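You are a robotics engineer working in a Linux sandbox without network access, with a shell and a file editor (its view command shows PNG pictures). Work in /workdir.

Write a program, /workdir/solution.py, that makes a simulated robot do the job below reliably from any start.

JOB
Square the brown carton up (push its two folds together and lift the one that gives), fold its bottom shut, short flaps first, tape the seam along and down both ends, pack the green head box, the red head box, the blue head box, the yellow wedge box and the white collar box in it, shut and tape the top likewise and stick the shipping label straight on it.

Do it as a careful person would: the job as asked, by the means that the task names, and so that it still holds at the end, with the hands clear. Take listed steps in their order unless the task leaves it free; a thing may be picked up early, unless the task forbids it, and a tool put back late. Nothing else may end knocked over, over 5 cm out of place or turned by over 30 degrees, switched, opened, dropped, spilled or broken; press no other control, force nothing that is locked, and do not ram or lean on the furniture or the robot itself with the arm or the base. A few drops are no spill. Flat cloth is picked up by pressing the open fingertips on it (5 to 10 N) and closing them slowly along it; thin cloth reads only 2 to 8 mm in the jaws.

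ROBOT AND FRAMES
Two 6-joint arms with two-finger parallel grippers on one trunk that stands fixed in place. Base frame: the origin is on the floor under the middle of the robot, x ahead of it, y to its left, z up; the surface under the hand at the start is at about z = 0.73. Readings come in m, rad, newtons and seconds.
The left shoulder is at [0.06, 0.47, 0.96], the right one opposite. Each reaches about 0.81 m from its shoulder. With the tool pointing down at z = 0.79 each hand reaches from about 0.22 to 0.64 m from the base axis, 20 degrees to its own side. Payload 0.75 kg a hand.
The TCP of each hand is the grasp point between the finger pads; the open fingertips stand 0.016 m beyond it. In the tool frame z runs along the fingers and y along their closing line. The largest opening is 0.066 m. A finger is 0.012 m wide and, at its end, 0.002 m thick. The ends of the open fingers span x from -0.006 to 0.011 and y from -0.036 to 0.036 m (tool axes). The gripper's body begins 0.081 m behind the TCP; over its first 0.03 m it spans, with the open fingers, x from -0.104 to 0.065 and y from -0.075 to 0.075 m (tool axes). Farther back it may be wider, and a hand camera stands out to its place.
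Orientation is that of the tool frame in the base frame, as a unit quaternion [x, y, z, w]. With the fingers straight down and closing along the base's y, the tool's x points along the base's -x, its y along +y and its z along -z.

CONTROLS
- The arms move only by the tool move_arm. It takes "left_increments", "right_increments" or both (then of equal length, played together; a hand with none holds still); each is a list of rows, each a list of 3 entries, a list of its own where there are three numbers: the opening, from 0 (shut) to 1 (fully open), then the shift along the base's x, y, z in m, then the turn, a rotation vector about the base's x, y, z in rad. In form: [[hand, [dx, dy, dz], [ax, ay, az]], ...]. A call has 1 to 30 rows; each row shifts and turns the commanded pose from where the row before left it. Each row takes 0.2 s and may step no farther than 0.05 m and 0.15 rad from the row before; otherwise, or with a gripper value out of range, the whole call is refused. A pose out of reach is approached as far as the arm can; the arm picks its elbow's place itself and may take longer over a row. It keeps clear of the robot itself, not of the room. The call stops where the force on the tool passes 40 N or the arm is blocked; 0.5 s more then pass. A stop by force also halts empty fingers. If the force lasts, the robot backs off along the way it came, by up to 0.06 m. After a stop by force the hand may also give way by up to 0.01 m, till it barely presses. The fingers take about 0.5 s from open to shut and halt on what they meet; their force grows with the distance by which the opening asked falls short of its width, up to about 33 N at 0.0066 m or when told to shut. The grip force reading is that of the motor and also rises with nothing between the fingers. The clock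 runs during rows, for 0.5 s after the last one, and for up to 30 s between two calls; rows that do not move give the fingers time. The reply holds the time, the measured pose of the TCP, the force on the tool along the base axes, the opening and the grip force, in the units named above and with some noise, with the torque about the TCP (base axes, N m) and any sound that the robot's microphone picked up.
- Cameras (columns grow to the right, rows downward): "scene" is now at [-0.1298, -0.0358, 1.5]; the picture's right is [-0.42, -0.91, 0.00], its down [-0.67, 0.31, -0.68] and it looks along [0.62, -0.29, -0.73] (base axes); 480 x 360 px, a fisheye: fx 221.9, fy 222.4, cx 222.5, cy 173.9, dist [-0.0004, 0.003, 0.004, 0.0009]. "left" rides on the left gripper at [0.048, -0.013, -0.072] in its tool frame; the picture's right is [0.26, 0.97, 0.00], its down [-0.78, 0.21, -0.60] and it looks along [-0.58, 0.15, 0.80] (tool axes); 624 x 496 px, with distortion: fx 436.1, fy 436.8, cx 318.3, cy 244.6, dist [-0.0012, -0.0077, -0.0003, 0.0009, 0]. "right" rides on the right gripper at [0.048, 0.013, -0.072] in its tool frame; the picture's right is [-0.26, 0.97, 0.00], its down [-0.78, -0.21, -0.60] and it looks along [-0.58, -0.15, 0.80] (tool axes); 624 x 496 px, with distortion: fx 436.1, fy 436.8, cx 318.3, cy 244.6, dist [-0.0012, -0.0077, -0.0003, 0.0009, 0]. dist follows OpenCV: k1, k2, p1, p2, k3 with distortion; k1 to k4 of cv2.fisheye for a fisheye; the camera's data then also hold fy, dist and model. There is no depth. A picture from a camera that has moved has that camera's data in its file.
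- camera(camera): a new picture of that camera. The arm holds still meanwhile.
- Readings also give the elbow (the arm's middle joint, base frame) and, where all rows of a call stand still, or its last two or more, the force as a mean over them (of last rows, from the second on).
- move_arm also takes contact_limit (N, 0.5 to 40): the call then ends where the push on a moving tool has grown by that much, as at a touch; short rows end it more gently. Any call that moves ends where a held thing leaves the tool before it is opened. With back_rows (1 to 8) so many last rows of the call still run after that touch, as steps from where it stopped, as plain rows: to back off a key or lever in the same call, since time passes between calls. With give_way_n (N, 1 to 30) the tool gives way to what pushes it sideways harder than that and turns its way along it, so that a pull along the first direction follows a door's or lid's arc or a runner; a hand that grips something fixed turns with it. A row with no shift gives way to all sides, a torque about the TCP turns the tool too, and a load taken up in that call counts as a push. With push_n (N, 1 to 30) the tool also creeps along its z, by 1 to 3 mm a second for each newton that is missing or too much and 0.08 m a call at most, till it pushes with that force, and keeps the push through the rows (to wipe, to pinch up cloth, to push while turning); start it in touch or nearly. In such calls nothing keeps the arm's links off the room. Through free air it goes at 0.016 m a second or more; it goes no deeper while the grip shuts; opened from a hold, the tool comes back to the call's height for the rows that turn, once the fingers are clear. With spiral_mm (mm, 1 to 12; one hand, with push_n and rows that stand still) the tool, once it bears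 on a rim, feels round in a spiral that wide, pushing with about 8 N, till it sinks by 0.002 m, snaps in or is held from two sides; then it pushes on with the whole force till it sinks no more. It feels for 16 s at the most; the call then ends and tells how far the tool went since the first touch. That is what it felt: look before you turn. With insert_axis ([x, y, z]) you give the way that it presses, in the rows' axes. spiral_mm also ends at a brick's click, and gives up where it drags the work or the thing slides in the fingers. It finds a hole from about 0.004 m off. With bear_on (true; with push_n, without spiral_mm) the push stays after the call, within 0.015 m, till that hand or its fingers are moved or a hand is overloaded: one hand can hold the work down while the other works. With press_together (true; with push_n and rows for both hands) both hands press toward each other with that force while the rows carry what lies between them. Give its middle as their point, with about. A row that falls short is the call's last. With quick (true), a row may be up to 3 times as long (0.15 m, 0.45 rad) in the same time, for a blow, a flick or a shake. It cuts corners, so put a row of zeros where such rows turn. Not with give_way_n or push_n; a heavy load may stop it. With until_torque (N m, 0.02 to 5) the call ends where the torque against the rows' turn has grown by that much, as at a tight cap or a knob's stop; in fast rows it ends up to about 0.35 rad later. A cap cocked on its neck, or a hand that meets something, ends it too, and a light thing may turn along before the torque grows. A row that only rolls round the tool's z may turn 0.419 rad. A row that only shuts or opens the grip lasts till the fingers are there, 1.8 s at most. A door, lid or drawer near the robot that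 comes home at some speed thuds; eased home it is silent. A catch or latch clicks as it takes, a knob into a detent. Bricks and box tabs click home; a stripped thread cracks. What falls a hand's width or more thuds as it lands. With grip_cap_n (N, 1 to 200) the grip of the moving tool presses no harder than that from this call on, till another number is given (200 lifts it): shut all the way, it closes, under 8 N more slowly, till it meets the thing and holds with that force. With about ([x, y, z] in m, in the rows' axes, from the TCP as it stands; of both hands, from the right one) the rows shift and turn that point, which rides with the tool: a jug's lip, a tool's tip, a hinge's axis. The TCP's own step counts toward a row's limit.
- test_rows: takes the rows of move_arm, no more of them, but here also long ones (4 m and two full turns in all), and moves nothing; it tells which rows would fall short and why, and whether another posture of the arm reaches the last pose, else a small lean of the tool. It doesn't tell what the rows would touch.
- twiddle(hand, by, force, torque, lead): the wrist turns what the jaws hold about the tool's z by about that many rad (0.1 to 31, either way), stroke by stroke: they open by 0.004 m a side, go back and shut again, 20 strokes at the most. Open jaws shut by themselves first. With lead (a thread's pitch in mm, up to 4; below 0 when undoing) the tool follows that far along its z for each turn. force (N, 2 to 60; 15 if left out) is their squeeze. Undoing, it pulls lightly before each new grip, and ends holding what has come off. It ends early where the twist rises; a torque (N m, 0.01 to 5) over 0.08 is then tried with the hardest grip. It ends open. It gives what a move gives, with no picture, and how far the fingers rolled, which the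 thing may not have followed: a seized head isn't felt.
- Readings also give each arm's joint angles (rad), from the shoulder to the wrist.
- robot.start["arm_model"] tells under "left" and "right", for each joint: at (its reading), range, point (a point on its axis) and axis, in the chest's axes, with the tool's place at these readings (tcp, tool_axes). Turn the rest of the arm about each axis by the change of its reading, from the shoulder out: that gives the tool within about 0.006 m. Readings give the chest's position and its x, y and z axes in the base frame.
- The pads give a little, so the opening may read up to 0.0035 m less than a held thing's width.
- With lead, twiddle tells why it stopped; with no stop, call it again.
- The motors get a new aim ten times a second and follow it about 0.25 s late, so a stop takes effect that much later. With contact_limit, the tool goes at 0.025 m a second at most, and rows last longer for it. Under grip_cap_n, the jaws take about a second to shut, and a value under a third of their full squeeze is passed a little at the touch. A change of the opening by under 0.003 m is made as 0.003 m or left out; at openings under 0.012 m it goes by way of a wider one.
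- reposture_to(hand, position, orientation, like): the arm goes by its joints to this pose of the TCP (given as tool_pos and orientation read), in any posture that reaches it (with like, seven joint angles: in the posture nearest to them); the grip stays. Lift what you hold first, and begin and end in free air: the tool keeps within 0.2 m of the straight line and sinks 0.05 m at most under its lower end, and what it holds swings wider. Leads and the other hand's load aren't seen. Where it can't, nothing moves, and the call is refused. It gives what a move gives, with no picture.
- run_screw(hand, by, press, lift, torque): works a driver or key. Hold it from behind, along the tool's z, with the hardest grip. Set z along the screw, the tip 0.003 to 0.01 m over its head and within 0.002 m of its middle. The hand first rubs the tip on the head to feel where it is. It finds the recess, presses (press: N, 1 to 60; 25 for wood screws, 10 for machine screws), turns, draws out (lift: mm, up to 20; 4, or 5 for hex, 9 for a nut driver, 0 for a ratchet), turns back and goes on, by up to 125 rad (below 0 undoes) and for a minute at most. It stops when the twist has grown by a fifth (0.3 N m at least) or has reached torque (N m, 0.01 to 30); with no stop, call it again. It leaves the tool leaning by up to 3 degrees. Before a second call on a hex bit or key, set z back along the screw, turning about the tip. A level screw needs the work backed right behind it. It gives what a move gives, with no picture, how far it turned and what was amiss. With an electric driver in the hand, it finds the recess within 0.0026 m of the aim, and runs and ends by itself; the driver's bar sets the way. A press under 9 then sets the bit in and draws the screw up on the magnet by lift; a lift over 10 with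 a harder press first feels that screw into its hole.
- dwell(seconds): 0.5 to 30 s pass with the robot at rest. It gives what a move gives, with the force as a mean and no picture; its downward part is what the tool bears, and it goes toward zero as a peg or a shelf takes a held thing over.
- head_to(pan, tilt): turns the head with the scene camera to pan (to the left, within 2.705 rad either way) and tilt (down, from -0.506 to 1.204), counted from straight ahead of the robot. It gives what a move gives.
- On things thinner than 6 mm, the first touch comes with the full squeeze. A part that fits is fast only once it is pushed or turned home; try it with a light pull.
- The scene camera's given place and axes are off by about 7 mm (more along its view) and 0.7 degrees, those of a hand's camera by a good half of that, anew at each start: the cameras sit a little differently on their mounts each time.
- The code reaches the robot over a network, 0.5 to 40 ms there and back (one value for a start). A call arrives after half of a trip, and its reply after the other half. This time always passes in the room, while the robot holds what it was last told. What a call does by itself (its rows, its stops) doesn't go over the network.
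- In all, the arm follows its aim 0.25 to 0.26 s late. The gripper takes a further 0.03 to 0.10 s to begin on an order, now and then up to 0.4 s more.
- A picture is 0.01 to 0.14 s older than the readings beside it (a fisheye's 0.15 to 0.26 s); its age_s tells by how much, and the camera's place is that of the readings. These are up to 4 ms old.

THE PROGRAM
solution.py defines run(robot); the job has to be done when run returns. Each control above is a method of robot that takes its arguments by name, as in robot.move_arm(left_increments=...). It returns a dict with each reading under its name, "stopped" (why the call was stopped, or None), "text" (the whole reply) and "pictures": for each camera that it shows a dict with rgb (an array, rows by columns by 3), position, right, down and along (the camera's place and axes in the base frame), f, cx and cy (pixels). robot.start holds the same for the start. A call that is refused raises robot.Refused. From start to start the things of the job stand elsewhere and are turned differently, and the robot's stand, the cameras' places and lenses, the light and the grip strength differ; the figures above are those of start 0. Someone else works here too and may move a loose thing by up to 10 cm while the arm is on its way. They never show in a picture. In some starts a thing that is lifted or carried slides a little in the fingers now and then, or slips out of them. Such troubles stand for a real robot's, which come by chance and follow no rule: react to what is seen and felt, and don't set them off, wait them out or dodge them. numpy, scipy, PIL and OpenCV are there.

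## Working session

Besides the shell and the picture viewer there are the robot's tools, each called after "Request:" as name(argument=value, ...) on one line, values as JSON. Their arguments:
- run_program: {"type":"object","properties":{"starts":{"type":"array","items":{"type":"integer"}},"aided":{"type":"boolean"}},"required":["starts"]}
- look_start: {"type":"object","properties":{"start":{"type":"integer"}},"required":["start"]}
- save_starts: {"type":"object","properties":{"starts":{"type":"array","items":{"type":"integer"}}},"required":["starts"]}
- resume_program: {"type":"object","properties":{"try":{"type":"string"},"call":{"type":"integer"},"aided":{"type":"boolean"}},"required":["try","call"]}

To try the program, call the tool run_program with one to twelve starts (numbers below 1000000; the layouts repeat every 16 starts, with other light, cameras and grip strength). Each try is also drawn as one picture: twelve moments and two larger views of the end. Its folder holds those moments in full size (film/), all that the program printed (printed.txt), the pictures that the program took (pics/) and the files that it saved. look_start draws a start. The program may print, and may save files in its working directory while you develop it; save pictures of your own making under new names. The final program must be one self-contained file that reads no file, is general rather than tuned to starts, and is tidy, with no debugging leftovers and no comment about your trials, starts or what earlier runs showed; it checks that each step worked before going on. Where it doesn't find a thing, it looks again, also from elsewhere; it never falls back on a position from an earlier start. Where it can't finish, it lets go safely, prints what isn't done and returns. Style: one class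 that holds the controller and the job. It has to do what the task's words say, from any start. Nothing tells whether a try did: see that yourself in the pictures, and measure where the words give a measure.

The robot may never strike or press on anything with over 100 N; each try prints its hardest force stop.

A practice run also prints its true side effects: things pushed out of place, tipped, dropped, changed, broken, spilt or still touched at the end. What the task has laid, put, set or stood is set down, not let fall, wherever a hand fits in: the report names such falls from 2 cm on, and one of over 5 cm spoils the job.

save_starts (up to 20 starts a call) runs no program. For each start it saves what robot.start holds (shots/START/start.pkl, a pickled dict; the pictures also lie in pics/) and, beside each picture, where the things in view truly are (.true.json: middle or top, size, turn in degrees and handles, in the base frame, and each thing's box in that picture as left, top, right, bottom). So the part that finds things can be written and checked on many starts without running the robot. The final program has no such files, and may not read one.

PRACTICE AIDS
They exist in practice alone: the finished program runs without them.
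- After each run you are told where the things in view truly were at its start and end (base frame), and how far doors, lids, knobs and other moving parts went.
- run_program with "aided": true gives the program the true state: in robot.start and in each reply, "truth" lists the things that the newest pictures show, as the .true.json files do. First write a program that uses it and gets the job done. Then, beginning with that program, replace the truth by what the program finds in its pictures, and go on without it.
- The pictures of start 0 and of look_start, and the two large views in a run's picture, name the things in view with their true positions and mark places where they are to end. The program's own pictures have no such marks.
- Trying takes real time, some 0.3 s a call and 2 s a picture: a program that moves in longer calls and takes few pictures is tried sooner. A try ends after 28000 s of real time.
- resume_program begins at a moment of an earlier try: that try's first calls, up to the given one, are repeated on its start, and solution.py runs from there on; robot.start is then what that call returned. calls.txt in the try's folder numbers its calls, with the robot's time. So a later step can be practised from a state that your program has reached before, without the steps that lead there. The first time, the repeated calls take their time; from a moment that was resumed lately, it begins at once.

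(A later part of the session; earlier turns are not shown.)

```bash
cd /workdir && cat dev/job.py dev/harness.py dev/stub.py dev/dry.py
```

```text
from base import *
from harness import *
import vis
X,Y=np.eye(3)[:2]
TIP=(.0035,0,.017)
def lowest(C,slabs):
    return min(apply(C@S,np.array([[a,b,c] for a in(-1,1) for b in(-1,1) for c in(-1,1)])*h)[:,2].min() for _,S,h in slabs)
def bounds(C,slabs):
    P=np.vstack([apply(S,np.array([[a,b,c] for a in(-1,1) for b in(-1,1) for c in(-1,1)])*h) for _,S,h in slabs]); T,h=span(P.min(0),P.max(0)); return C@T,h
class Job(Base):
    def obstacles(s):
        return ROOM+[bounds(s.C,vis.carton(s.shear,s.flaps)),span((.5,-.12,.7),(.66,.03,.81)),span((.62,-.7,.7),(.9,-.2,1.0)),span((.2,.05,.7),(.7,.35,.766))]+([] if s.load['right'] is not None else [span((.24,-.63,.7),(.58,-.48,.79))])
    def see(s):
        s.look('scene'); s.C,s.shear,s.flaps=true_carton(s.robot); return s.C
    def rim(s):
        """frame on the upper rim of the standing carton: x along the seam toward the left, z up"""
        C=s.C; x=C[:3,0]*np.sign(C[1,0]); return pose(C[:3,3]+UP*.048,rz(np.degrees(np.arctan2(x[1],x[0]))))
    def ok(s,why):
        assert not why,why
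    def tumble(s,to,slabs,start=0,turn=90,opening=1.,up=0):
        C=s.C; a=C[:3,0]*np.sign(C[1,0]); F=pose(C[:3,3]+UP*up,rz(np.degrees(np.arctan2(a[1],a[0]))-90)); held=inv(F)@C
        def hands(F,ang,p):
            return {h:F@pose(R=ry(start+ang))@tip(-SG[h]*Y*(.1135-p*(1 if h=='left' else 1.5)),aim(90*SG[h],90-25*np.cos(np.radians(start+ang)),0),(0,0,.017)) for h in HANDS}
        far=hands(F,0,-.04)
        s.ok(s.move(**{h:sh(s.goal[h],UP*.03+Y*SG[h]*-.1) for h in HANDS},grips={h:opening for h in HANDS}))
        for h in HANDS: s.ok(s.swing(h,sh(far[h],UP*.1+Y*SG[h]*-.02),1))
        s.ok(s.move(**far))
        s.ok(s.move(**hands(F,0,-.008),speed=.1)); s.settle(*HANDS); s.rep('beside')
        s.ok(s.move(**hands(F,0,.008),speed=.04,keep=True,wait=1)); s.look('scene'); s.rep('squeezed')
        path=[]
        for u in np.linspace(0,1,10):
            G=blend(F,pose([to[0],to[1],F[2,3]],rz(to[2])),u); G[2,3]+=.73+(.012 if 0<u<1 else .002)-lowest(G@pose(R=ry(turn*u))@held,slabs); path.append(hands(G,turn*u,.008))
        s.ok(s.move(**{h:[p[h] for p in path[:5]] for h in HANDS},speed=.08,turn=.4,keep=True)); s.look('scene'); s.rep('half')
        s.ok(s.move(**{h:[p[h] for p in path[5:]] for h in HANDS},speed=.08,turn=.4,keep=True,wait=1)); s.look('scene'); s.rep('down')
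        s.ok(s.move(**hands(G,turn,-.03),speed=.05,keep=True)); s.rep('off')
    def stand(s,to):
        C=s.C; slabs=vis.carton(s.shear); S=C@dict((n,T) for n,T,_ in slabs)['rb']; t=S[:3,0]*np.sign(S[2,0]); ax=C[:3,2]
        z=unit(ax-t); x=unit(-ax-t); G=pose(S[:3,3]-ax*(.038-.014)+t*.02,np.column_stack([x,np.cross(z,x),z]))
        s.ok(s.move(right=sh(s.goal['right'],UP*.05),grips={'right':.7}))
        s.ok(s.swing('right',sh(G,-z*.06+UP*.06),1)); s.ok(s.move(right=sh(G,-z*.05))); s.settle('right')
        s.ok(s.move(right=G,speed=.08,keep=True)); s.rep('at flap')
        s.ok(s.move(grips={'right':0},wait=4,keep=True)); s.look('scene'); s.rep('shut')
        F=pose(C[:3,3],rz(np.degrees(np.arctan2(ax[1],ax[0])))); held=inv(F)@C; hand=inv(F)@G; path=[]
        for u in np.linspace(0,1,13)[1:]:
            P=blend(F,pose([to[0],to[1],F[2,3]],rz(to[2])),u)@pose(R=ry(90*u)); P[2,3]+=.73+(.008 if u<1 else .002)-lowest(P@held,slabs); path.append(P@hand)
        for k in (0,4,8):
            s.ok(s.move(right=path[k:k+4],speed=.1,turn=.4,keep=True,wait=k//8)); s.look('scene'); s.rep(k)
        s.ok(s.move(grips={'right':.5},wait=3,keep=True)); s.ok(s.move(right=sh(path[-1],-path[-1][:3,2]*.06),keep=True))
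    def short(s,h,a,r=.03,out=0):
        g=-SG[h]; f=np.radians(a); p=np.array([g*(.112-r*np.sin(f)+.004*np.cos(f)+out),0,-.004+r*np.cos(f)+.003*np.sin(f)])
        return s.W@tip(p,aim(180 if g>0 else 0,np.interp(a,[0,90,130],[35,20,0]),-90 if g>0 else 90))
    def long(s,h,side,a,r=.06,x=0.):
        g=-SG[h]; f=np.radians(a); p=np.array([x,side*(.075-r*np.sin(f)+.006*np.cos(f)),r*np.cos(f)+.003*np.sin(f)])
        return s.W@tip(p,aim(180 if g>0 else 0,45,0))
    def hold(s,x,z,tilt=45): return s.W@tip([x,0,z],aim(180,tilt,0))
ROL=np.array([.231,-.0326,0])
GUN=np.array([[u,0,0,.016] for u in (-.055,-.03,0,.03,.06)]+[[.1285+.03*np.cos(a),.026+.03*np.sin(a),z,.027] for a in np.arange(6)*1.047 for z in(-.008,.008)]+[[.2,-.02,z,.022] for z in(-.015,.015)]+[[.231,-.0326,z,.014] for z in (-.018,0,.018)])
def gun(p,t,psi):
    """gun pose with its roller at p, its nose leaned by psi from straight down toward the travel t"""
    f=np.radians(psi); u=-UP*np.cos(f)+t*np.sin(f); v=-UP*np.sin(f)-t*np.cos(f); Rg=np.column_stack([u,v,np.cross(u,v)])
    return pose(np.asarray(p)-Rg@ROL,Rg)
def gunkit(R,J,hands=('right',)):
    rep=reporter(R,J,hands); dry='Dry' in str(R.r)
    at=lambda x,z,psi,y=0:gun(apply(J.W,[x,y,z]),J.W[:3,0],psi)@inv(J.TG)
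    def see(tag,left=False):
        J.see(); rep(tag); G=true_gun(R,J.tool('right')@J.TG)
        if G is not None and not dry: J.TG=inv(J.tool('right'))@G
        J.point['right']=apply(J.TG,ROL); G=inv(J.W)@J.tool('right')@J.TG
        print('    roller',(apply(G,ROL)*1000).round(),'axis',G[:3,2].round(2),'psi',np.degrees(np.arctan2(G[0,0],-G[2,0])).round(),J.now['right_torque'],[t['name'] for t in R.truth if 'tape' in t['name']][1:])
        if left: J.look('left')
    return rep,at,see
def flip(J,to,rep,F=10):
    slabs=vis.carton(J.shear,J.flaps); A=J.rim()@pose([0,0,-.05]); held=inv(A@pose(R=rx(180)))@J.C
    def hands(A,ang,out): return {'left':A@pose(R=rx(ang))@tip([.1145+out,0,0],aim(180,90-33*np.cos(np.radians(ang)),0)),'right':A@tip([-.1145-out,0,0],aim(0,57,0))}
    sq=lambda A:{h:A[:3,0]*SG[h]*F for h in HANDS}
    J.grip={'left':1.,'right':0.}
    for h in HANDS: J.ok(J.go(h,hands(A,180,.035)[h]))
    J.ok(J.move(**hands(A,180,.008),speed=.1)); J.settle(*HANDS); rep('beside')
    J.ok(J.move(**hands(A,180,0),speed=.03,keep=True,wait=1,push=sq(A))); J.look('scene'); rep('squeezed')
    path=[]
    for u in np.linspace(0,1,19):
        G=blend(A,pose([to[0],to[1],A[2,3]],rz(to[2])),u); ang=180*(1-u); G[2,3]+=.73+(.015 if u<1 else -.001)-lowest(G@pose(R=rx(ang))@held,slabs); path.append((hands(G,ang,0),sq(G)))
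    for a,b in ((0,6),(6,13),(13,19)):
        J.ok(J.move(**{h:[p[h] for p,_ in path[a:b]] for h in HANDS},push={h:[f[h] for _,f in path[a:b]] for h in HANDS},speed=.08,turn=.4,keep=True)); J.look('scene'); rep(b)
    J.ok(J.move(**hands(G,0,.03),speed=.05,keep=True)); J.see(); rep('off')
def outer(J,h,side,a,r=.047,x=.03):
    g=-SG[h]; f=np.radians(a); p=np.array([g*x,side*(.077+r*np.sin(f)-.006*np.cos(f)),r*np.cos(f)+.003*np.sin(f)])
    return J.W@tip(p,aim(180 if g>0 else 0,22,0))
def splay(J,rep,top=100):
    S={'left':1,'right':-1}; J.W=J.rim(); J.grip={h:0 for h in HANDS}
    def F(h,a,r=.047): f=np.radians(a); return J.W[:3,:3]@[0,S[h]*np.cos(f),-np.sin(f)]*(.05+.23*f)/r
    for h in HANDS: J.ok(J.go(h,sh(outer(J,h,S[h],-25),UP*.06)))
    J.ok(J.move(**{h:outer(J,h,S[h],-20) for h in HANDS},speed=.1)); J.settle(*HANDS); J.see(); rep('in')
    for a in (15,35,55,75,top):
        J.ok(J.move(**{h:outer(J,h,S[h],a) for h in HANDS},speed=.05,keep=True,push={h:F(h,a) for h in HANDS})); J.settle(*HANDS,tol=.005,n=2); J.see(); rep(a)
    J.robot.dwell(seconds=12)
    J.ok(J.move(**{h:[outer(J,h,S[h],75),outer(J,h,S[h],45),sh(outer(J,h,S[h],20),UP*.05)] for h in HANDS},speed=.06,keep=True)); J.see(); rep('free')
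def carry(J,to,roll,r0,z=-.068):
    J.point={h:np.array(TIP) for h in HANDS}; slabs=vis.carton(J.shear,J.flaps); A=J.rim()@pose([0,0,z]); held=inv(A)@J.C
    hands=lambda A,ang,out=0:{h:A@tip([-SG[h]*(.1145+out),0,0],aim(180 if h=='left' else 0,82,SG[h]*(ang+r0))) for h in HANDS}
    J.grip={h:0. for h in HANDS}; sq=lambda A,F=10:{h:A[:3,0]*SG[h]*F for h in HANDS}
    for h in HANDS: J.ok(J.go(h,hands(sh(A,UP*.02),0,.03)[h]))
    J.ok(J.move(**hands(A,0,.008),speed=.1)); J.settle(*HANDS)
    J.ok(J.move(**hands(A,0),speed=.03,keep=True,wait=1,push=sq(A))); path=[]
    for u in np.linspace(0,1,19):
        G=blend(A,pose([to[0],to[1],A[2,3]],rz(to[2])),u); ang=roll*u; G[2,3]+=.73+(.025 if u<1 else -.004)-lowest(G@pose(R=rx(ang))@held,slabs); path.append((hands(G,ang),sq(G)))
    J.ok(J.move(**{h:[p[h] for p,_ in path] for h in HANDS},push={h:[f[h] for _,f in path] for h in HANDS},speed=.08,turn=.4,keep=True))
    J.ok(J.move(**hands(G,roll,.03),speed=.05,keep=True)); J.ok(J.move(**hands(sh(G,UP*.06),roll,.04)))
import pickle, os, time, glob, json, numpy as np
np.set_printoptions(precision=4,suppress=True,linewidth=160)
class Rec:
    """wraps the robot: logs every call with the job's state, for study and for resuming"""
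    def __init__(s,robot,n0=0):
        s.r=robot; s.start=robot.start; s.Refused=robot.Refused; s.n=n0; s.job=None; s.truth=robot.start.get('truth'); s.f=open('log.pkl','wb'); s.t0=time.time()
    def __getattr__(s,name):
        fn=getattr(s.r,name)
        def call(**kw):
            r=fn(**kw); s.n+=1
            if 'truth' in r: s.truth=r['truth']
            pickle.dump((s.n,name,kw,r),s.f); s.f.flush()
            if r.get('stopped'): print(f'   [{s.n}] stopped:',r['stopped'])
            for l in r['text'].split('\n'):
                if ('sound' in l or 'short' in l or 'heard' in l or 'note' in l) and name!='test_rows': print(f'   [{s.n}]',l.replace('out of reach, approached as far as the arm can','SHORT').replace('(1 is at the shoulder)','')[:160])
            return r
        return call
    def mark(s,job,name=''):
        d={k:v for k,v in job.__dict__.items() if k not in('robot',)}
        pickle.dump(d,open(f'state_{s.n}.pkl','wb')); print(f'== mark {name} call {s.n} t={job.now.get("time_s")} real={time.time()-s.t0:.0f}')
    def T(s): return {t['name']:t for t in s.truth or []}
    def carton(s):
        T=s.T(); o=[]
        if 'brown carton' in T:
            t=T['brown carton']; o.append('fw('+' '.join(f'{x*1000:.0f}' for x in t['centre'])+f") y{t['yaw']:.0f} t{t['tilt']}")
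        elif 'brown carton inside' in T: t=T['brown carton inside']; o.append(f"in{t['top']} yaw{t['yaw']}")
        for n,t in sorted(T.items()):
            if n.startswith('brown carton') and 'now' in t and abs(t['now'])>=1.5 and 'right wall' not in n and 'back wall' not in n: o.append(''.join(w[0] for w in n.split()[2:4])+f":{t['now']:.0f}")
        return ' '.join(o)
def restore(job,run,n):
    p=glob.glob(f'/workdir/runs/{run}*/state_{n}.pkl')[0]
    job.__dict__.update(pickle.load(open(p,'rb'))); job.robot.n=n
def load(run):
    p=glob.glob(f'/workdir/runs/{run}*/log.pkl')[0]; f=open(p,'rb'); o=[]
    while True:
        try: o.append(pickle.load(f))
        except EOFError: return o
def cal0(J):
    J.off['right']=np.radians([.5,-.4,.3,-1.7,-.2,-3.8]); J.off['left']=np.radians([0,-.1,.2,-.1,-.2,-.2])
    J.mount['right']=np.r_[.0005,.0027,.005,np.radians([-.49,.1,-.1])]; J.mount['left']=np.r_[.0023,-.001,-.0063,np.radians([-.66,-.07,-.17])]
    for h in J.goal: J.goal[h]=J.tool(h)
def reporter(R,J,hands=('left','right')):
    def rep(tag=''):
        f=lambda v,k=1000:' '.join(f'{x*k:.0f}' for x in v)
        print(R.n,tag,*[f"{h[0].upper()}({f(J.tool(h)[:3,3])}) e({f(-J.miss(h)[:3])}) F({f(J.force(h),1)}) w{J.width(h)*1000:.0f}" for h in hands],'|',R.carton())
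    return rep
def tip(p,R,off=(.0035,0,.017)): 
    import base; return base.pose(np.asarray(p,float)-R@np.array(off),R)
def others(R,skip=('carton','box','label','feeder','leaflet','sheet')):
    for t in R.truth or []:
        if 'tape' in t['name'] or not any(k in t['name'] for k in skip): print('    ',{k:v for k,v in t.items() if k not in('box','foot_top_z')})
def gunpose(R,J):
    t=R.T().get('red tape gun')
    if not t: return 'gun unseen'
    import base; Ti=base.inv(J.tool('right')); H=base.apply(Ti,t['handles'][0]); C=base.apply(Ti,t['centre']); d=C-H
    return f"gun tilt {t['tilt']} H({H[0]*1000:.0f} {H[1]*1000:.0f} {H[2]*1000:.0f}) droop {np.degrees(np.arcsin(d[2]/.0934)):.0f} twist {np.degrees(np.arctan2(d[1],d[0]))+10.3:.0f}"
def true_carton(R):
    """carton frame (x to the left wall, y to the back, z to the top), shear and flap angles from whatever parts the truth lists"""
    import base,vis; T=R.T(); names={'f':'front','r':'right','b':'back','l':'left'}
    sh=None
    for n,k in (('left',0),('right',0),('back',1)):
        t=T.get(f'brown carton {n} wall')
        if t: sh=180-t['now'] if k else t['now']
    fl={}
    for w in 'frbl':
        for e,en in (('b','bottom'),('t','top')):
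            t=T.get(f'brown carton {names[w]} {en} flap')
            if t: fl[w+e]=t['now']
    A,B=[],[]
    for n,S,h in vis.carton(sh or 90,fl):
        key='brown carton' if n=='f' else f'brown carton {names[n[0]]} '+('wall' if len(n)==1 else ('bottom flap' if n[1]=='b' else 'top flap'))
        if key in T: A.append(S[:3,3]); B.append(T[key]['centre'])
    A=np.array(A); B=np.array(B); U,_,V=np.linalg.svd((B-B.mean(0)).T@(A-A.mean(0))); Rm=U@np.diag([1,1,np.linalg.det(U@V)])@V
    return base.pose(B.mean(0)-Rm@A.mean(0),Rm),sh,fl
def cstate(R):
    try: C,sh,fl=true_carton(R)
    except Exception as e: return 'carton?'
    f=lambda v,k:' '.join(f'{x*k:.0f}' for x in v)
    return f"C({f(C[:3,3],1000)}) x({f(C[:3,0],100)}) z({f(C[:3,2],100)}) sh{sh} "+' '.join(f'{k}{v:.0f}' for k,v in fl.items() if abs(v)>1.5)
Rec.carton=cstate
def gunerr(R,J):
    t=R.T().get('red tape gun')
    if not t: return '  gun unseen'
    import base; Ti=base.inv(J.tool('right')@J.TG); H=base.apply(Ti,t['handles'][0]); C=base.apply(Ti,t['centre']); d=C-H
    return f"  gun H({H[0]*1000:.0f} {H[1]*1000:.0f} {H[2]*1000:.0f}) droop {-np.degrees(np.arcsin(d[2]/.0934)):.0f} twist {np.degrees(np.arctan2(d[1],d[0]))-10.3:.0f}"
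def true_gun(R,guess):
    """gun pose (origin at the handle point) from the truth, near the guess"""
    import base; from scipy.optimize import least_squares
    t=R.T().get('red tape gun')
    if not t: return None
    Hd,C=np.array(t['handles'][0]),np.array(t['centre']); d=np.array([.0919,.0167,0]); half=np.array(t['size'])/2
    def res(x):
        M=base.expm(x[3:])@guess[:3,:3]; p=x[:3]; e=np.abs(M[2])@half; c=p+M@d
        return np.r_[(p-Hd)/.0005,(c-C)/.0005,(np.degrees(np.arccos(M[2,2]))-t['tilt'])/.5,(2*e-np.diff(t['foot_top_z']))/.002,x[3:]/.3]
    x=least_squares(res,np.r_[Hd,0,0,0]).x; return base.pose(x[:3],base.expm(x[3:])@guess[:3,:3])
import sys; sys.dont_write_bytecode=True; sys.path.insert(0,'/workdir/dev')
def run(robot):
    import shutil,traceback; shutil.copy('/workdir/dev/x.py','x.py')
    import x
    try: x.run(robot)
    except Exception as e: print('FAILED',repr(e)[:300],[f'{f.name}:{f.lineno}' for f in traceback.extract_tb(e.__traceback__)][1:])
    finally: print(' '*1500+'.')
"""ideal-kinematics stand-in for the robot: python3 dev/dry.py  (uses the restore(...) in x.py)"""
import sys,re,os,copy; sys.dont_write_bytecode=True; sys.path.insert(0,'/workdir/dev')
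from base import *
import harness
class Dry:
    class Refused(Exception): pass
    def __init__(s,run,n):
        import pickle,glob
        st=pickle.load(open(glob.glob(f'/workdir/runs/{run}*/state_{n}.pkl')[0],'rb')); s.state=dict(st['now']); s.cmd=dict(st['sent']); s.pics={}
        for k,name,kw,r in harness.load(run):
            if k<=n:
                s.pics.update(r.get('pictures') or {})
                if 'truth' in r: s.state['truth']=r['truth']
        s.start=s.state
    def q(s,h): return np.delete(np.array(s.state[h+'_joint angles']),2)
    def put(s,h,T,q):
        s.state=dict(s.state); s.cmd[h]=T; s.state[h+'_tool_pos']=T[:3,3]; s.state[h+'_orientation']=Rot.from_matrix(T[:3,:3]).as_quat(); s.state[h+'_joint angles']=np.insert(q,2,0); s.state['stopped']=None; s.state['text']=''
    def move_arm(s,**kw):
        for h in HANDS:
            for i,(g,d,a) in enumerate(kw.get(h+'_increments',[])):
                assert np.linalg.norm(d)<=.05 and np.linalg.norm(a)<=.15,(d,a)
                T=pose(s.cmd[h][:3,3]+d,expm(a)@s.cmd[h][:3,:3]); q0=s.q(h); q=ik(h,T,q0,np.sign(q0[4]))
                assert margin(q)>0,('DRY out of reach',h,i,T[:3,3],None if q is None else np.degrees(q).round())
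                if np.abs(q-q0).max()>.6: print('DRY jump',h,np.degrees(q0).round(),np.degrees(q).round())
                s.put(h,T,q); s.state[h+'_width']=g*.066
        return s.state
    def reposture_to(s,hand,position,orientation,like):
        T=pose(position,Rot.from_quat(orientation).as_matrix()); s.put(hand,T,ik(hand,T,np.delete(like,2))); return s.state
    def camera(s,camera): return dict(s.state,text='',pictures={camera:dict(s.pics.get(camera) or dict(position=np.zeros(3),right=[1,0,0],down=[0,1,0],along=[0,0,1]))})
    def dwell(s,**kw): return s.state
    def head_to(s,**kw): return s.state
if __name__=='__main__':
    run,n=re.search(r"restore\(J,'(\w+)',(\d+)\)",open('/workdir/dev/x.py').read()).groups()
    os.makedirs('/tmp/dry',exist_ok=True); os.chdir('/tmp/dry'); import x,io,contextlib
    b=io.StringIO()
    try:
        with contextlib.redirect_stdout(b): x.run(Dry(run,int(n)))
        print('dry ok')
    finally: print('\n'.join(l for l in b.getvalue().split('\n') if 'DRY' in l or l.startswith('#') or len(sys.argv)>1))
```

```bash
cd /workdir && cat dev/vis.py dev/lay.py; ls tmp | head -100
```

```text
from base import *
from scipy.ndimage import map_coordinates
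LEN,WID,HGT,FLAP,THK=.22,.15,.096,.076,.0035
FLAPS=[w+e for e in 'bt' for w in 'frbl']
def carton(shear=90.,flaps=None):
    """slabs (name, pose, half sizes) in the carton's frame: x toward the left wall, y toward the back wall, z toward the top; origin in the middle"""
    a=np.radians(shear); d=np.array([-np.cos(a),np.sin(a),0])*WID; x=np.array([LEN,0,0])
    fr=-(x+d)/2; ring=[fr+x,fr,fr+d,fr+d+x]
    out=[]
    for k,w in enumerate('frbl'):
        A,B=ring[k],ring[(k+1)%4]; t=unit(B-A); n=np.cross(UP,t); L=np.linalg.norm(B-A)
        Tw=pose((A+B)/2+n*THK/2,np.column_stack([t,n,UP])); h=HGT/2-(.004 if k%2 else 0)
        out.append((w,Tw,np.array([L/2,THK/2,h])))
        for e,s in (('b',-1),('t',1)):
            ang=(flaps or {}).get(w+e,0.)
            out.append((w+e,Tw@pose([0,0,s*h],rx(s*ang))@pose([0,0,s*FLAP/2]),np.array([L/2-.003,THK/2,FLAP/2])))
    return out
def lying(x,y,yaw,shear,table=.73):
    """pose of a carton lying on its front wall, whose middle is at x, y; yaw is the heading of its top"""
    R=rz(yaw)@np.array([[0,0,1],[1,0,0],[0,1,0.]]); a=np.radians(shear)
    return pose(np.array([x,y,table+THK+.0003])+R@[-np.cos(a)*WID/2,np.sin(a)*WID/2,0],R)
def placed(T,slabs): return [(n,T@S,h) for n,S,h in slabs]
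def cast(o,v,slabs):
    """first hit of rays: distance, slab, face normal"""
    best=np.full(len(v),np.inf); idx=np.full(len(v),-1); nrm=np.zeros((len(v),3))
    for k,(_,T,h) in enumerate(slabs):
        R=T[:3,:3]; p=(o-T[:3,3])@R; d=v@R; d=np.where(np.abs(d)<1e-9,1e-9,d)
        a=(-h*np.sign(d)-p)/d; b=(h*np.sign(d)-p)/d; t=a.max(1); m=(t<=b.min(1))&(t>0)&(t<best)
        ax=a.argmax(1)[m]; best[m]=t[m]; idx[m]=k; nrm[m]=-R.T[ax]*np.sign(d[m,ax])[:,None]
    return best,idx,nrm
def edge_samples(slabs,step):
    K,P,D=[],[],[]
    for k,(_,T,h) in enumerate(slabs):
        for ax in range(3):
            n=int(2*h[ax]/step)
            if n<1: continue
            for s1 in (-1,1):
                for s2 in (-1,1):
                    p=np.zeros((n,3)); p[:,ax]=((np.arange(n)+.5)/n*2-1)*h[ax]; p[:,(ax+1)%3]=s1*h[(ax+1)%3]; p[:,(ax+2)%3]=s2*h[(ax+2)%3]
                    K+= [k]*n; P.append(p); D.append(np.tile(np.eye(3)[ax],(n,1)))
    return np.array(K),np.vstack(P),np.vstack(D)
def world(slabs,K,P):
    T=np.array([s[1] for s in slabs])[K]; return np.einsum('nij,nj->ni',T[:,:3,:3],P)+T[:,:3,3]
def draw(pic,slabs,T=None,scale=1,im=None,col=(0,255,0)):
    T=cam_pose(pic) if T is None else T
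    if im is None:
        im=pic['rgb'][:,:,::-1]; im=cv2.resize(np.clip(im*min(2.2,max(1,235/np.percentile(im,99))),0,255).astype(np.uint8),None,fx=scale,fy=scale,interpolation=cv2.INTER_CUBIC)
    K,P,D=edge_samples(slabs,.003); W=world(slabs,K,P); v=W-T[:3,3]; r=np.linalg.norm(v,axis=1)
    ok=(cast(T[:3,3],v/r[:,None],slabs)[0]>r-.001)&(v@T[:3,2]>.01)
    for u in (project(pic,W[ok],T)+.5)*scale-.5:
        if 0<=u[0]<im.shape[1]-1 and 0<=u[1]<im.shape[0]-1: im[int(round(u[1])),int(round(u[0]))]=col
    return im
def chroma(pic):
    f=cv2.GaussianBlur(pic['rgb'].astype(np.float32),(0,0),.7)+6
    return np.log(f[...,0]/f[...,2]),np.log(f[...,1]/np.sqrt(f[...,0]*f[...,2])),f.sum(2)/3-6
def outline(pic,T,slabs,step,blind=None):
    """samples on the silhouette: slab, local point, pixel, outward normal"""
    K,P,D=edge_samples(slabs,step); W=world(slabs,K,P); o=T[:3,3]
    u=project(pic,W,T); t=project(pic,world(slabs,K,P+D*.001),T)-u; n=t[:,::-1]*[1,-1]/(np.linalg.norm(t,axis=1)[:,None]+1e-9)
    H,Wd=pic['rgb'].shape[:2]
    m=(u[:,0]>3)&(u[:,0]<Wd-4)&(u[:,1]>3)&(u[:,1]<H-4)&((W-o)@T[:3,2]>.02)
    K,P,u,n=K[m],P[m],u[m],n[m]
    if not len(K): return K,P,u,n
    hit=[cast(o,rays(pic,u+n*s,T),slabs)[1]>=0 for s in (.3,-.3,3,-3)]
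    m=(hit[0]!=hit[1])&(hit[2]==hit[0])&(hit[3]==hit[1]); n=np.where(hit[0][:,None],-n,n)
    return K[m],P[m],u[m],n[m]
def seek(prob,blind,u,n,R):
    s=np.arange(-R-3,R+3.01,.5); X=u[:,None]+n[:,None]*s[None,:,None]
    pr=map_coordinates(prob,[X[...,1],X[...,0]],order=1,mode='nearest'); b=map_coordinates(blind,[X[...,1],X[...,0]],order=0,cval=1,mode='constant')>0
    c=np.cumsum(np.pad(pr,((0,0),(1,0))),1); cb=np.cumsum(np.pad(b,((0,0),(1,0))),1); w=6
    i=np.arange(w,len(s)-w)
    g=((c[:,i]-c[:,i-w])-(c[:,i+w+1]-c[:,i+1]))/w; g[cb[:,i+w+1]-cb[:,i-w]>0]=0
    j=(g*(1-.3*np.abs(s[i])/R)).argmax(1); r=np.arange(len(u)); ok=g[r,j]>.45
    k=i[j]; hi,lo=pr[r,k-w],pr[r,k+w]
    off=s[k-w]-.25+((c[r,k+w+1]-c[r,k-w])-lo*(2*w+1))/np.maximum(hi-lo,.2)*.5
    return off,ok
def nudge(T,x): return T@pose(x[:3],expm(x[3:6]))
def fit(views,model,x0,sigma,radii=(40,25,14,8,5,3),step=.006):
    """views: (pic, prob, blind); model(x) -> camera poses, slabs"""
    x=np.array(x0,float); sigma=np.asarray(sigma,float)
    for R in radii:
        Ts,S=model(x); obs=[]
        for (pic,prob,blind),T in zip(views,Ts):
            K,P,u,n=outline(pic,T,S,step); off,ok=seek(prob,blind,u,n,R)
            obs.append((K[ok],P[ok],(u+n*off[:,None])[ok],n[ok]))
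        def res(x):
            Ts,S=model(x)
            return np.concatenate([((project(v[0],world(S,K,P),T)-u)*n).sum(1) for v,T,(K,P,u,n) in zip(views,Ts,obs)])
        for it in range(3):
            r=res(x); Jm=np.column_stack([(res(x+np.eye(len(x))[i]*sigma[i]*1e-3)-r)/1e-3 for i in range(len(x))])
            c=max(R/3,1.); w=1/(1+(r/c)**2)**2/(c*2)**2
            A=Jm.T@(Jm*w[:,None])+np.eye(len(x)); x=x-sigma*np.linalg.solve(A,Jm.T@(w*r)+(x-x0)/sigma)
    r=res(x); return x,r,np.linalg.inv(A)*np.outer(sigma,sigma)
import json,glob,numpy as np,cv2,pickle
def truth(n):
    T={}
    for f in sorted(glob.glob(f'/workdir/shots/{n}/pics/*.true.json')):
        d=json.load(open(f))
        for t in (d if isinstance(d,list) else d['things']): T[t['name']]=t
    if 'brown carton' not in T:
        t=T['brown carton back wall']; y=np.degrees(np.arctan2(t['axis'][1],t['axis'][0]))+90; u=np.array([np.cos(np.radians(y)),np.sin(np.radians(y)),0]); u*=-np.sign(u[1])
        T['brown carton']=dict(centre=list(np.array(t['centre'])-u*.15),yaw=np.degrees(np.arctan2(u[1],u[0])))
    return T
def rect(c,sz,yaw):
    a=np.radians(yaw); R=np.array([[np.cos(a),-np.sin(a)],[np.sin(a),np.cos(a)]]); return np.array(c[:2])+np.array([[1,1],[1,-1],[-1,-1],[-1,1]])*np.array(sz[:2])/2@R.T
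if __name__=='__main__':
    ims=[]; S=330
    for n in range(16):
        T=truth(n); im=np.full((int(.62*S),int(1.15*S),3),255,np.uint8); px=lambda P:np.column_stack([(.42-P[:,1])*S,(.72-P[:,0])*S]).astype(np.int32)
        for v in np.arange(-.7,.5,.1): cv2.polylines(im,[px(np.array([[0,v],[1,v]]))],False,(230,230,230) if abs(v)>.01 else (170,170,170))
        for v in np.arange(.1,.8,.1): cv2.polylines(im,[px(np.array([[v,-1],[v,1]]))],False,(230,230,230))
        cv2.fillPoly(im,[px(np.array([[0,-1],[.168,-1],[.168,1],[0,1]]))],(90,90,90))
        for k,c in (('green head box',(0,160,0)),('red head box',(0,0,220)),('blue head box',(220,0,0)),('yellow wedge box',(0,200,220)),('white collar box',(150,150,150)),('label feeder',(60,60,60)),('shipping label',(200,200,255)),('carton leaflet',(200,150,200)),('red tape gun',(0,100,255))):
            if k in T: cv2.fillPoly(im,[px(rect(T[k]['centre'],T[k]['size'],T[k]['yaw']))],c)
        t=T['brown carton']; a=np.radians(t['yaw']); u=np.array([np.cos(a),np.sin(a)])
        cv2.polylines(im,[px(rect(np.array(t['centre'][:2])+u*.075,[.37,.248],t['yaw']))],True,(40,90,160),2); cv2.polylines(im,[px(rect(t['centre'],[.22,.248],t['yaw']))],True,(40,90,160),1)
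        cv2.putText(im,str(n),(3,14),0,.5,(0,0,0)); im[-1]=0; im[:,-1]=0; ims.append(im)
        print(n,[k for k in T if not any(w in k for w in ('carton','box','label'))],T.get('red tape gun',{}).get('handles'),T.get('red tape gun',{}).get('yaw'))
    cv2.imwrite('/workdir/tmp/a.png',np.vstack([np.hstack(ims[i:i+4]) for i in range(0,16,4)]))
a.png
b.png
cal.pkl
fing.pkl
g.py
k.py
right0.png
right1.png
scene0.png
scene1.png
scene2.png
scene3.png
st.py
st2.py
st3.py
t.py
t2.py
```

```bash
cd /workdir && cat tmp/st2.py; echo ------; cat tmp/st3.py; echo -----; cat runs/050*/x.py; echo ----; cat runs/052*/x.py; cat p.sh v.sh z.sh
```

```text
import sys,re; sys.path.insert(0,'dev')
from job import *
def track(run,h):
    src=open(glob.glob(f'runs/{run}*/x.py')[0]).read(); m=re.search(r"restore\(J,'(\w+)',(\d+)\)",src)
    sent=pickle.load(open(glob.glob(f'runs/{m[1]}*/state_{m[2]}.pkl')[0],'rb'))['sent'][h]; t=0
    for n,name,kw,r in load(run):
        rows=kw.get(h+'_increments') or []
        for g,d,a in rows: sent=pose(sent[:3,3]+d,expm(a)@sent[:3,:3])
        if name=='camera': continue
        Tm=pose(r[h+'_tool_pos'],Rot.from_quat(r[h+'_orientation']).as_matrix())
        print(n,len(rows),f"{r['time_s']-t:.1f}",(Tm[:3,3]*1000).round(),((Tm[:3,3]-sent[:3,3])*1000).round(),np.degrees(rotvec(Tm[:3,:3]@sent[:3,:3].T)).round(1),r[h+'_wrist_force'],np.degrees(np.delete(r[h+'_joint angles'],2)).round(), [k for k in r if not k.startswith(('left_','right_','chest','head','time','text','stopped','pict','truth','left joints','right joints'))]); t=r['time_s']
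track('028','left')
------
import sys,re,os; sys.path.insert(0,'dev')
from job import *
def chain(run):
    src=open(glob.glob(f'runs/{run}*/x.py')[0]).read(); m=re.search(r"restore\(J,'(\w+)',(\d+)\)",src)
    return ([e for e in chain(m[1]) if e[0]<=int(m[2])] if m else [])+load(run)
st=pickle.load(open('shots/0/start.pkl','rb'))
h=sys.argv[2]; sent=pose(st[h+'_tool_pos'],Rot.from_quat(st[h+'_orientation']).as_matrix())
for n,name,kw,r in chain(sys.argv[1]):
    rows=kw.get(h+'_increments') or []
    if not rows: continue
    for g,d,a in rows: sent=pose(sent[:3,3]+d,expm(a)@sent[:3,:3])
    Tm=pose(r[h+'_tool_pos'],Rot.from_quat(r[h+'_orientation']).as_matrix())
    if r['stopped']: sent=Tm; continue
    q=np.delete(r[h+'_joint angles'],2); T,pts,ax=fk(h,q,True); F=np.array(r[h+'_wrist_force']); M=np.array(r[h+'_torque'])
    tau=np.array([ax[j]@(np.cross(T[:3,3]-pts[j],F)+M) for j in range(6)])
    f=lambda v,p=1:' '.join(f'{x:5.{p}f}' for x in v)
    if len(rows)>=int(sys.argv[3]): print(f'{n:3d} {len(rows):2d} q',f(np.degrees(q),0),'|dev',f(np.degrees(ik(h,Tm,q)-ik(h,sent,q))),'|tau',f(tau[:5]))
-----
from job import *
def run(robot):
    R=Rec(robot); J=Job(R); restore(J,'044',223); rep,at,see=gunkit(R,J,HANDS); dry='Dry' in str(robot)
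    carry(J,(.335,-.17,95),0,235); J.see(); rep('carried'); J.W=pose([.335,-.17,.902],rz(95)) if dry else J.rim(); t=J.W[:3,0]
    if dry: J.C=J.W@pose([0,0,-.048],rx(180))
    G=pose([.32,-.584,.759],rz(10))
    t=J.W[:3,0]; J.grip['right']=1; J.grip['left']=1
    J.ok(J.go('right',eye('right',apply(G,[.14,0,0]),.27,aim(0,0,0)))); J.look('right'); R.mark(J)
    if not dry: G=true_gun(R,G); print(G[:3])
    J.ok(J.go('left',J.hold(.07,.07))); J.settle('left')
    J.grip['right']=.7; H=pose([.052,0,-.005],aim(0,30,0)); J.TG=inv(H)
    J.ok(J.go("right",sh(G@H,UP*.07))); J.settle('right')
    J.ok(J.move(right=G@H,speed=.08,keep=True)); J.settle('right',n=2)
    J.ok(J.move(grips={'right':0},wait=4,keep=True)); J.look('right'); rep('gun'); R.mark(J)
    J.ok(J.move(left=J.hold(.07,.002),speed=.04,keep=True,push={'left':-UP*13}))
    J.load['right']=np.column_stack([apply(J.TG,GUN[:,:3]),GUN[:,3]]); J.weight['right']=np.r_[apply(J.TG,[.1,.01,0]),5]; J.point['right']=apply(J.TG,ROL)
    N=np.array([.24,0,-.029]); P=[G@pose(N+[-.06*a/60,0,.002+.0003*a],ry(a))@pose(-N)@H for a in range(0,61,10)]
    J.ok(J.move(right=sh(G@H,UP*.03),speed=.15)); J.ok(J.go('right',sh(P[-1],UP*.06))); see('up')
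    J.ok(J.go('right',at(-.16,-.05,0))); J.settle('right'); see('near'); J.look('right')
    J.ok(J.move(right=at(-.14,-.06,0),keep=True)); J.settle('right'); R.mark(J)
    J.ok(J.move(right=at(-.125,-.06,0),speed=.04,keep=True,push={'right':t*8},wait=4)); see('wall')
    J.ok(J.move(right=at(-.125,.008,0),speed=.04,keep=True,push={'right':t*6}))
    J.ok(J.move(right=[at(-.122,.022,0),at(-.10,.022,0)],speed=.04,keep=True)); J.settle('right'); see('corner')
    J.ok(J.move(right=at(-.1,.0135,0),speed=.04,keep=True,push={'right':-UP*8}))
    J.ok(J.move(right=at(-.01,.0135,0),speed=.04,keep=True,push={'right':-UP*8})); see('top')
    side=lambda z:J.W@tip([.08,-.058,z],aim(148,66,-40))
    J.ok(J.move(left=J.hold(.07,.03),speed=.04,keep=True)); J.ok(J.move(left=[J.hold(.1,.04),side(.035)],grips={'left':.15})); J.settle('left')
    J.ok(J.move(left=side(.002),speed=.04,keep=True,push={'left':-UP*11}))
    J.ok(J.move(right=at(.105,.0135,0),speed=.04,keep=True,push={'right':-UP*7})); see('top',1); R.mark(J)
    J.ok(J.move(right=[at(.125,.018,-8),at(.14,.005,-15),at(.14,-.008,-20)],speed=.04,keep=True)); J.settle('right'); see('over',1); R.mark(J)
    for z in (-.01,-.025,-.04,-.06):
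        J.ok(J.move(right=at(.125,z,-20),speed=.04,keep=True,push={'right':-t*6})); see(z,z<-.03)
    print('#',np.degrees(J.joints('right')).round()); R.mark(J)
----
from job import *
BOX={'green head box':(.092,.03,.03,3),'red head box':(.098,.033,.033,4),'blue head box':(.104,.035,.035,5),'yellow wedge box':(.07,.04,.03,1),'white collar box':(.08,.045,.028,1)}
def run(robot):
    R=Rec(robot); J=Job(R); restore(J,'048',238); rep,at,see=gunkit(R,J,HANDS); dry='Dry' in str(robot); J.W=J.rim()
    S={'left':1,'right':-1}; N=lambda W,o:W@tip([-.1135-o,0,-.04],aim(0,60,0)); to=pose([.33,-.075,J.W[2,3]],rz(97))
    J.ok(J.move(left=sh(J.goal['left'],UP*.1+Y*.06))); J.grip['right']=1; J.ok(J.go('right',N(J.W,.02))); J.ok(J.move(right=[N(J.W,0),N(to,0)],speed=.05)); J.ok(J.move(right=N(to,.03),grips={'right':0})); J.see(); rep('nudged')
    if dry: Job.see=lambda s:0; J.C=to@pose([0,0,-.048])
    J.W=J.rim()
    def outer(h,a,r=.047):
        f=np.radians(a); return J.W@tip([0,S[h]*(.077+r*np.sin(f)-.006*np.cos(f)),r*np.cos(f)+.003*np.sin(f)],aim(180 if h=='left' else 0,32,0))
    def F(h,a,r=.047): f=np.radians(a); return J.W[:3,:3]@[0,S[h]*np.cos(f),-np.sin(f)]*(.05+.23*f)/r
    J.ok(J.move(**{h:sh(J.goal[h],UP*.08) for h in HANDS}))
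    for h in HANDS: J.ok(J.go(h,sh(outer(h,-20),UP*.06)))
    J.ok(J.move(**{h:outer(h,-15) for h in HANDS},speed=.1)); J.settle(*HANDS); J.see(); rep('in')
    for a in (15,35,55,75):
        J.ok(J.move(**{h:outer(h,a) for h in HANDS},speed=.05,keep=True,push={h:F(h,a) for h in HANDS})); J.settle(*HANDS,tol=.005,n=2); rep(a)
    R.dwell(seconds=12); J.see()
    J.ok(J.move(**{h:[outer(h,55),outer(h,25),sh(outer(h,10),UP*.06)] for h in HANDS},speed=.06,keep=True)); J.see(); rep('free')
    J.ok(J.go('right',pose([.33,-.42,1.0],aim(0,0,0)))); R.mark(J)
    boxes={k:R.T().get(k) for k in BOX}; print(boxes)
    for name,lane,lean,floor in (('green head box',.052,20,.737),('red head box',-.0505,-20,.737),('blue head box',0,0,.737)):
        L,w,hh,m=BOX[name]; t=boxes[name]; B=pose(t['centre'],rz(t['yaw'])); up=(.022 if lean else .031)-hh/2
        opts=[B@pose([0,0,up],aim(a,20,0)) for a in (0,180)]; G=max(opts,key=lambda G:margin(ik('left',G,flip=1))); print('#',name,[margin(ik('left',G,flip=1)) for G in opts])
        J.grip['left']=(w+.022)/.066; J.ok(J.go('left',sh(G,UP*.06))); J.settle('left'); J.ok(J.move(left=G,speed=.08,keep=True)); J.settle('left',n=2)
        J.ok(J.move(grips={'left':0},wait=4,keep=True)); J.weight['left']=np.r_[0,0,0,m]; J.ok(J.move(left=sh(G,UP*.05),speed=.1,keep=True)); rep('lifted')
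        J.load['left']=np.array([[*apply(inv(G)@B,[x,0,0]),.024] for x in (-L/2+.015,0,L/2-.015)])
        J.see(); J.W=J.rim(); s=np.sign(lean)
        P=J.W@pose([.01,lane-s*w/2,floor-J.W[2,3]],rx(lean))@pose([0,s*w/2,hh/2+up],aim(180,20,0)); lift=lambda z,t:sh(P,UP*(z-P[2,3])-J.W[:3,1]*s*.015)@pose(R=ry(-t)); top=lift(.935,12); mid=lift(.86,4)
        J.ok(J.go('left',top)); J.settle('left'); J.ok(J.move(left=[mid,sh(P,UP*.05-J.W[:3,1]*s*.015),sh(P,UP*.012)],speed=.1,keep=True)); J.settle('left'); rep('low'); J.look('left')
        J.ok(J.move(left=sh(P,-UP*.002),speed=.04,keep=True)); J.weight['left']=np.zeros(4); J.ok(J.move(left=P,keep=True)); rep('down')
        J.ok(J.move(grips={'left':(w+.008)/.066},wait=3,keep=True)); J.load['left']=None
        J.ok(J.move(left=[sh(P,UP*.04),mid,top],speed=.1,keep=True)); J.look('left'); J.see(); rep('out'); t=R.T().get(name)
        if t: print('   ',(apply(inv(J.rim()),t['centre'])*1000).round(),t['yaw'],t['tilt'])
        R.mark(J)
#!/bin/bash
R=$(ls -d /workdir/runs/${RUN}* | tail -1); echo $R $(date +%T); grep -v '^          ' $R/printed.txt | grep -v 'changed by as much as was asked' | cut -c1-${W:-220}
#!/bin/bash
# v.sh cols scale [first [count]] : montage of the newest run's pictures
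rm -f /workdir/tmp/a.png; R=$(ls -d /workdir/runs/${RUN}* | tail -1); F=($(ls $R/pics/*.png | grep -v '/000_' | grep -E "${ONLY:-.}"))
python3 /workdir/mont.py /workdir/tmp/a.png $1 $2 rot ${F[@]:${3:-0}:${4:-99}}
#!/bin/bash
# z.sh x y w h scale [first [count]] : zoomed crops of the newest run's scene pictures
R=$(ls -d /workdir/runs/${RUN}* | tail -1); F=($(ls $R/pics/*.png | grep -v '/000_' | grep -E "${ONLY:-scene}"))
python3 - $1 $2 $3 $4 $5 ${F[@]:${6:-0}:${7:-99}} <<'P'
import sys,cv2,numpy as np,os
x,y,w,h=map(int,sys.argv[1:5]); s=float(sys.argv[5]); o=[]
for f in sys.argv[6:]:
    im=cv2.imread(f)
    if 'scene' not in f: im=im[::-1,::-1]
    im=cv2.resize(im[y:y+h,x:x+w],None,fx=s,fy=s,interpolation=cv2.INTER_CUBIC); im=np.clip(im*min(2.2,max(1,235/np.percentile(im,99))),0,255).astype(np.uint8)
    cv2.putText(im,os.path.basename(f)[:3],(3,14),0,.5,(0,255,255)); o.append(im)
c=max(1,min(len(o),int(1400//(w*s)))); o+=[o[0]*0]*(-len(o)%c)
cv2.imwrite('/workdir/tmp/a.png',np.vstack([np.hstack(o[i:i+c]) for i in range(0,len(o),c)]))
P
```

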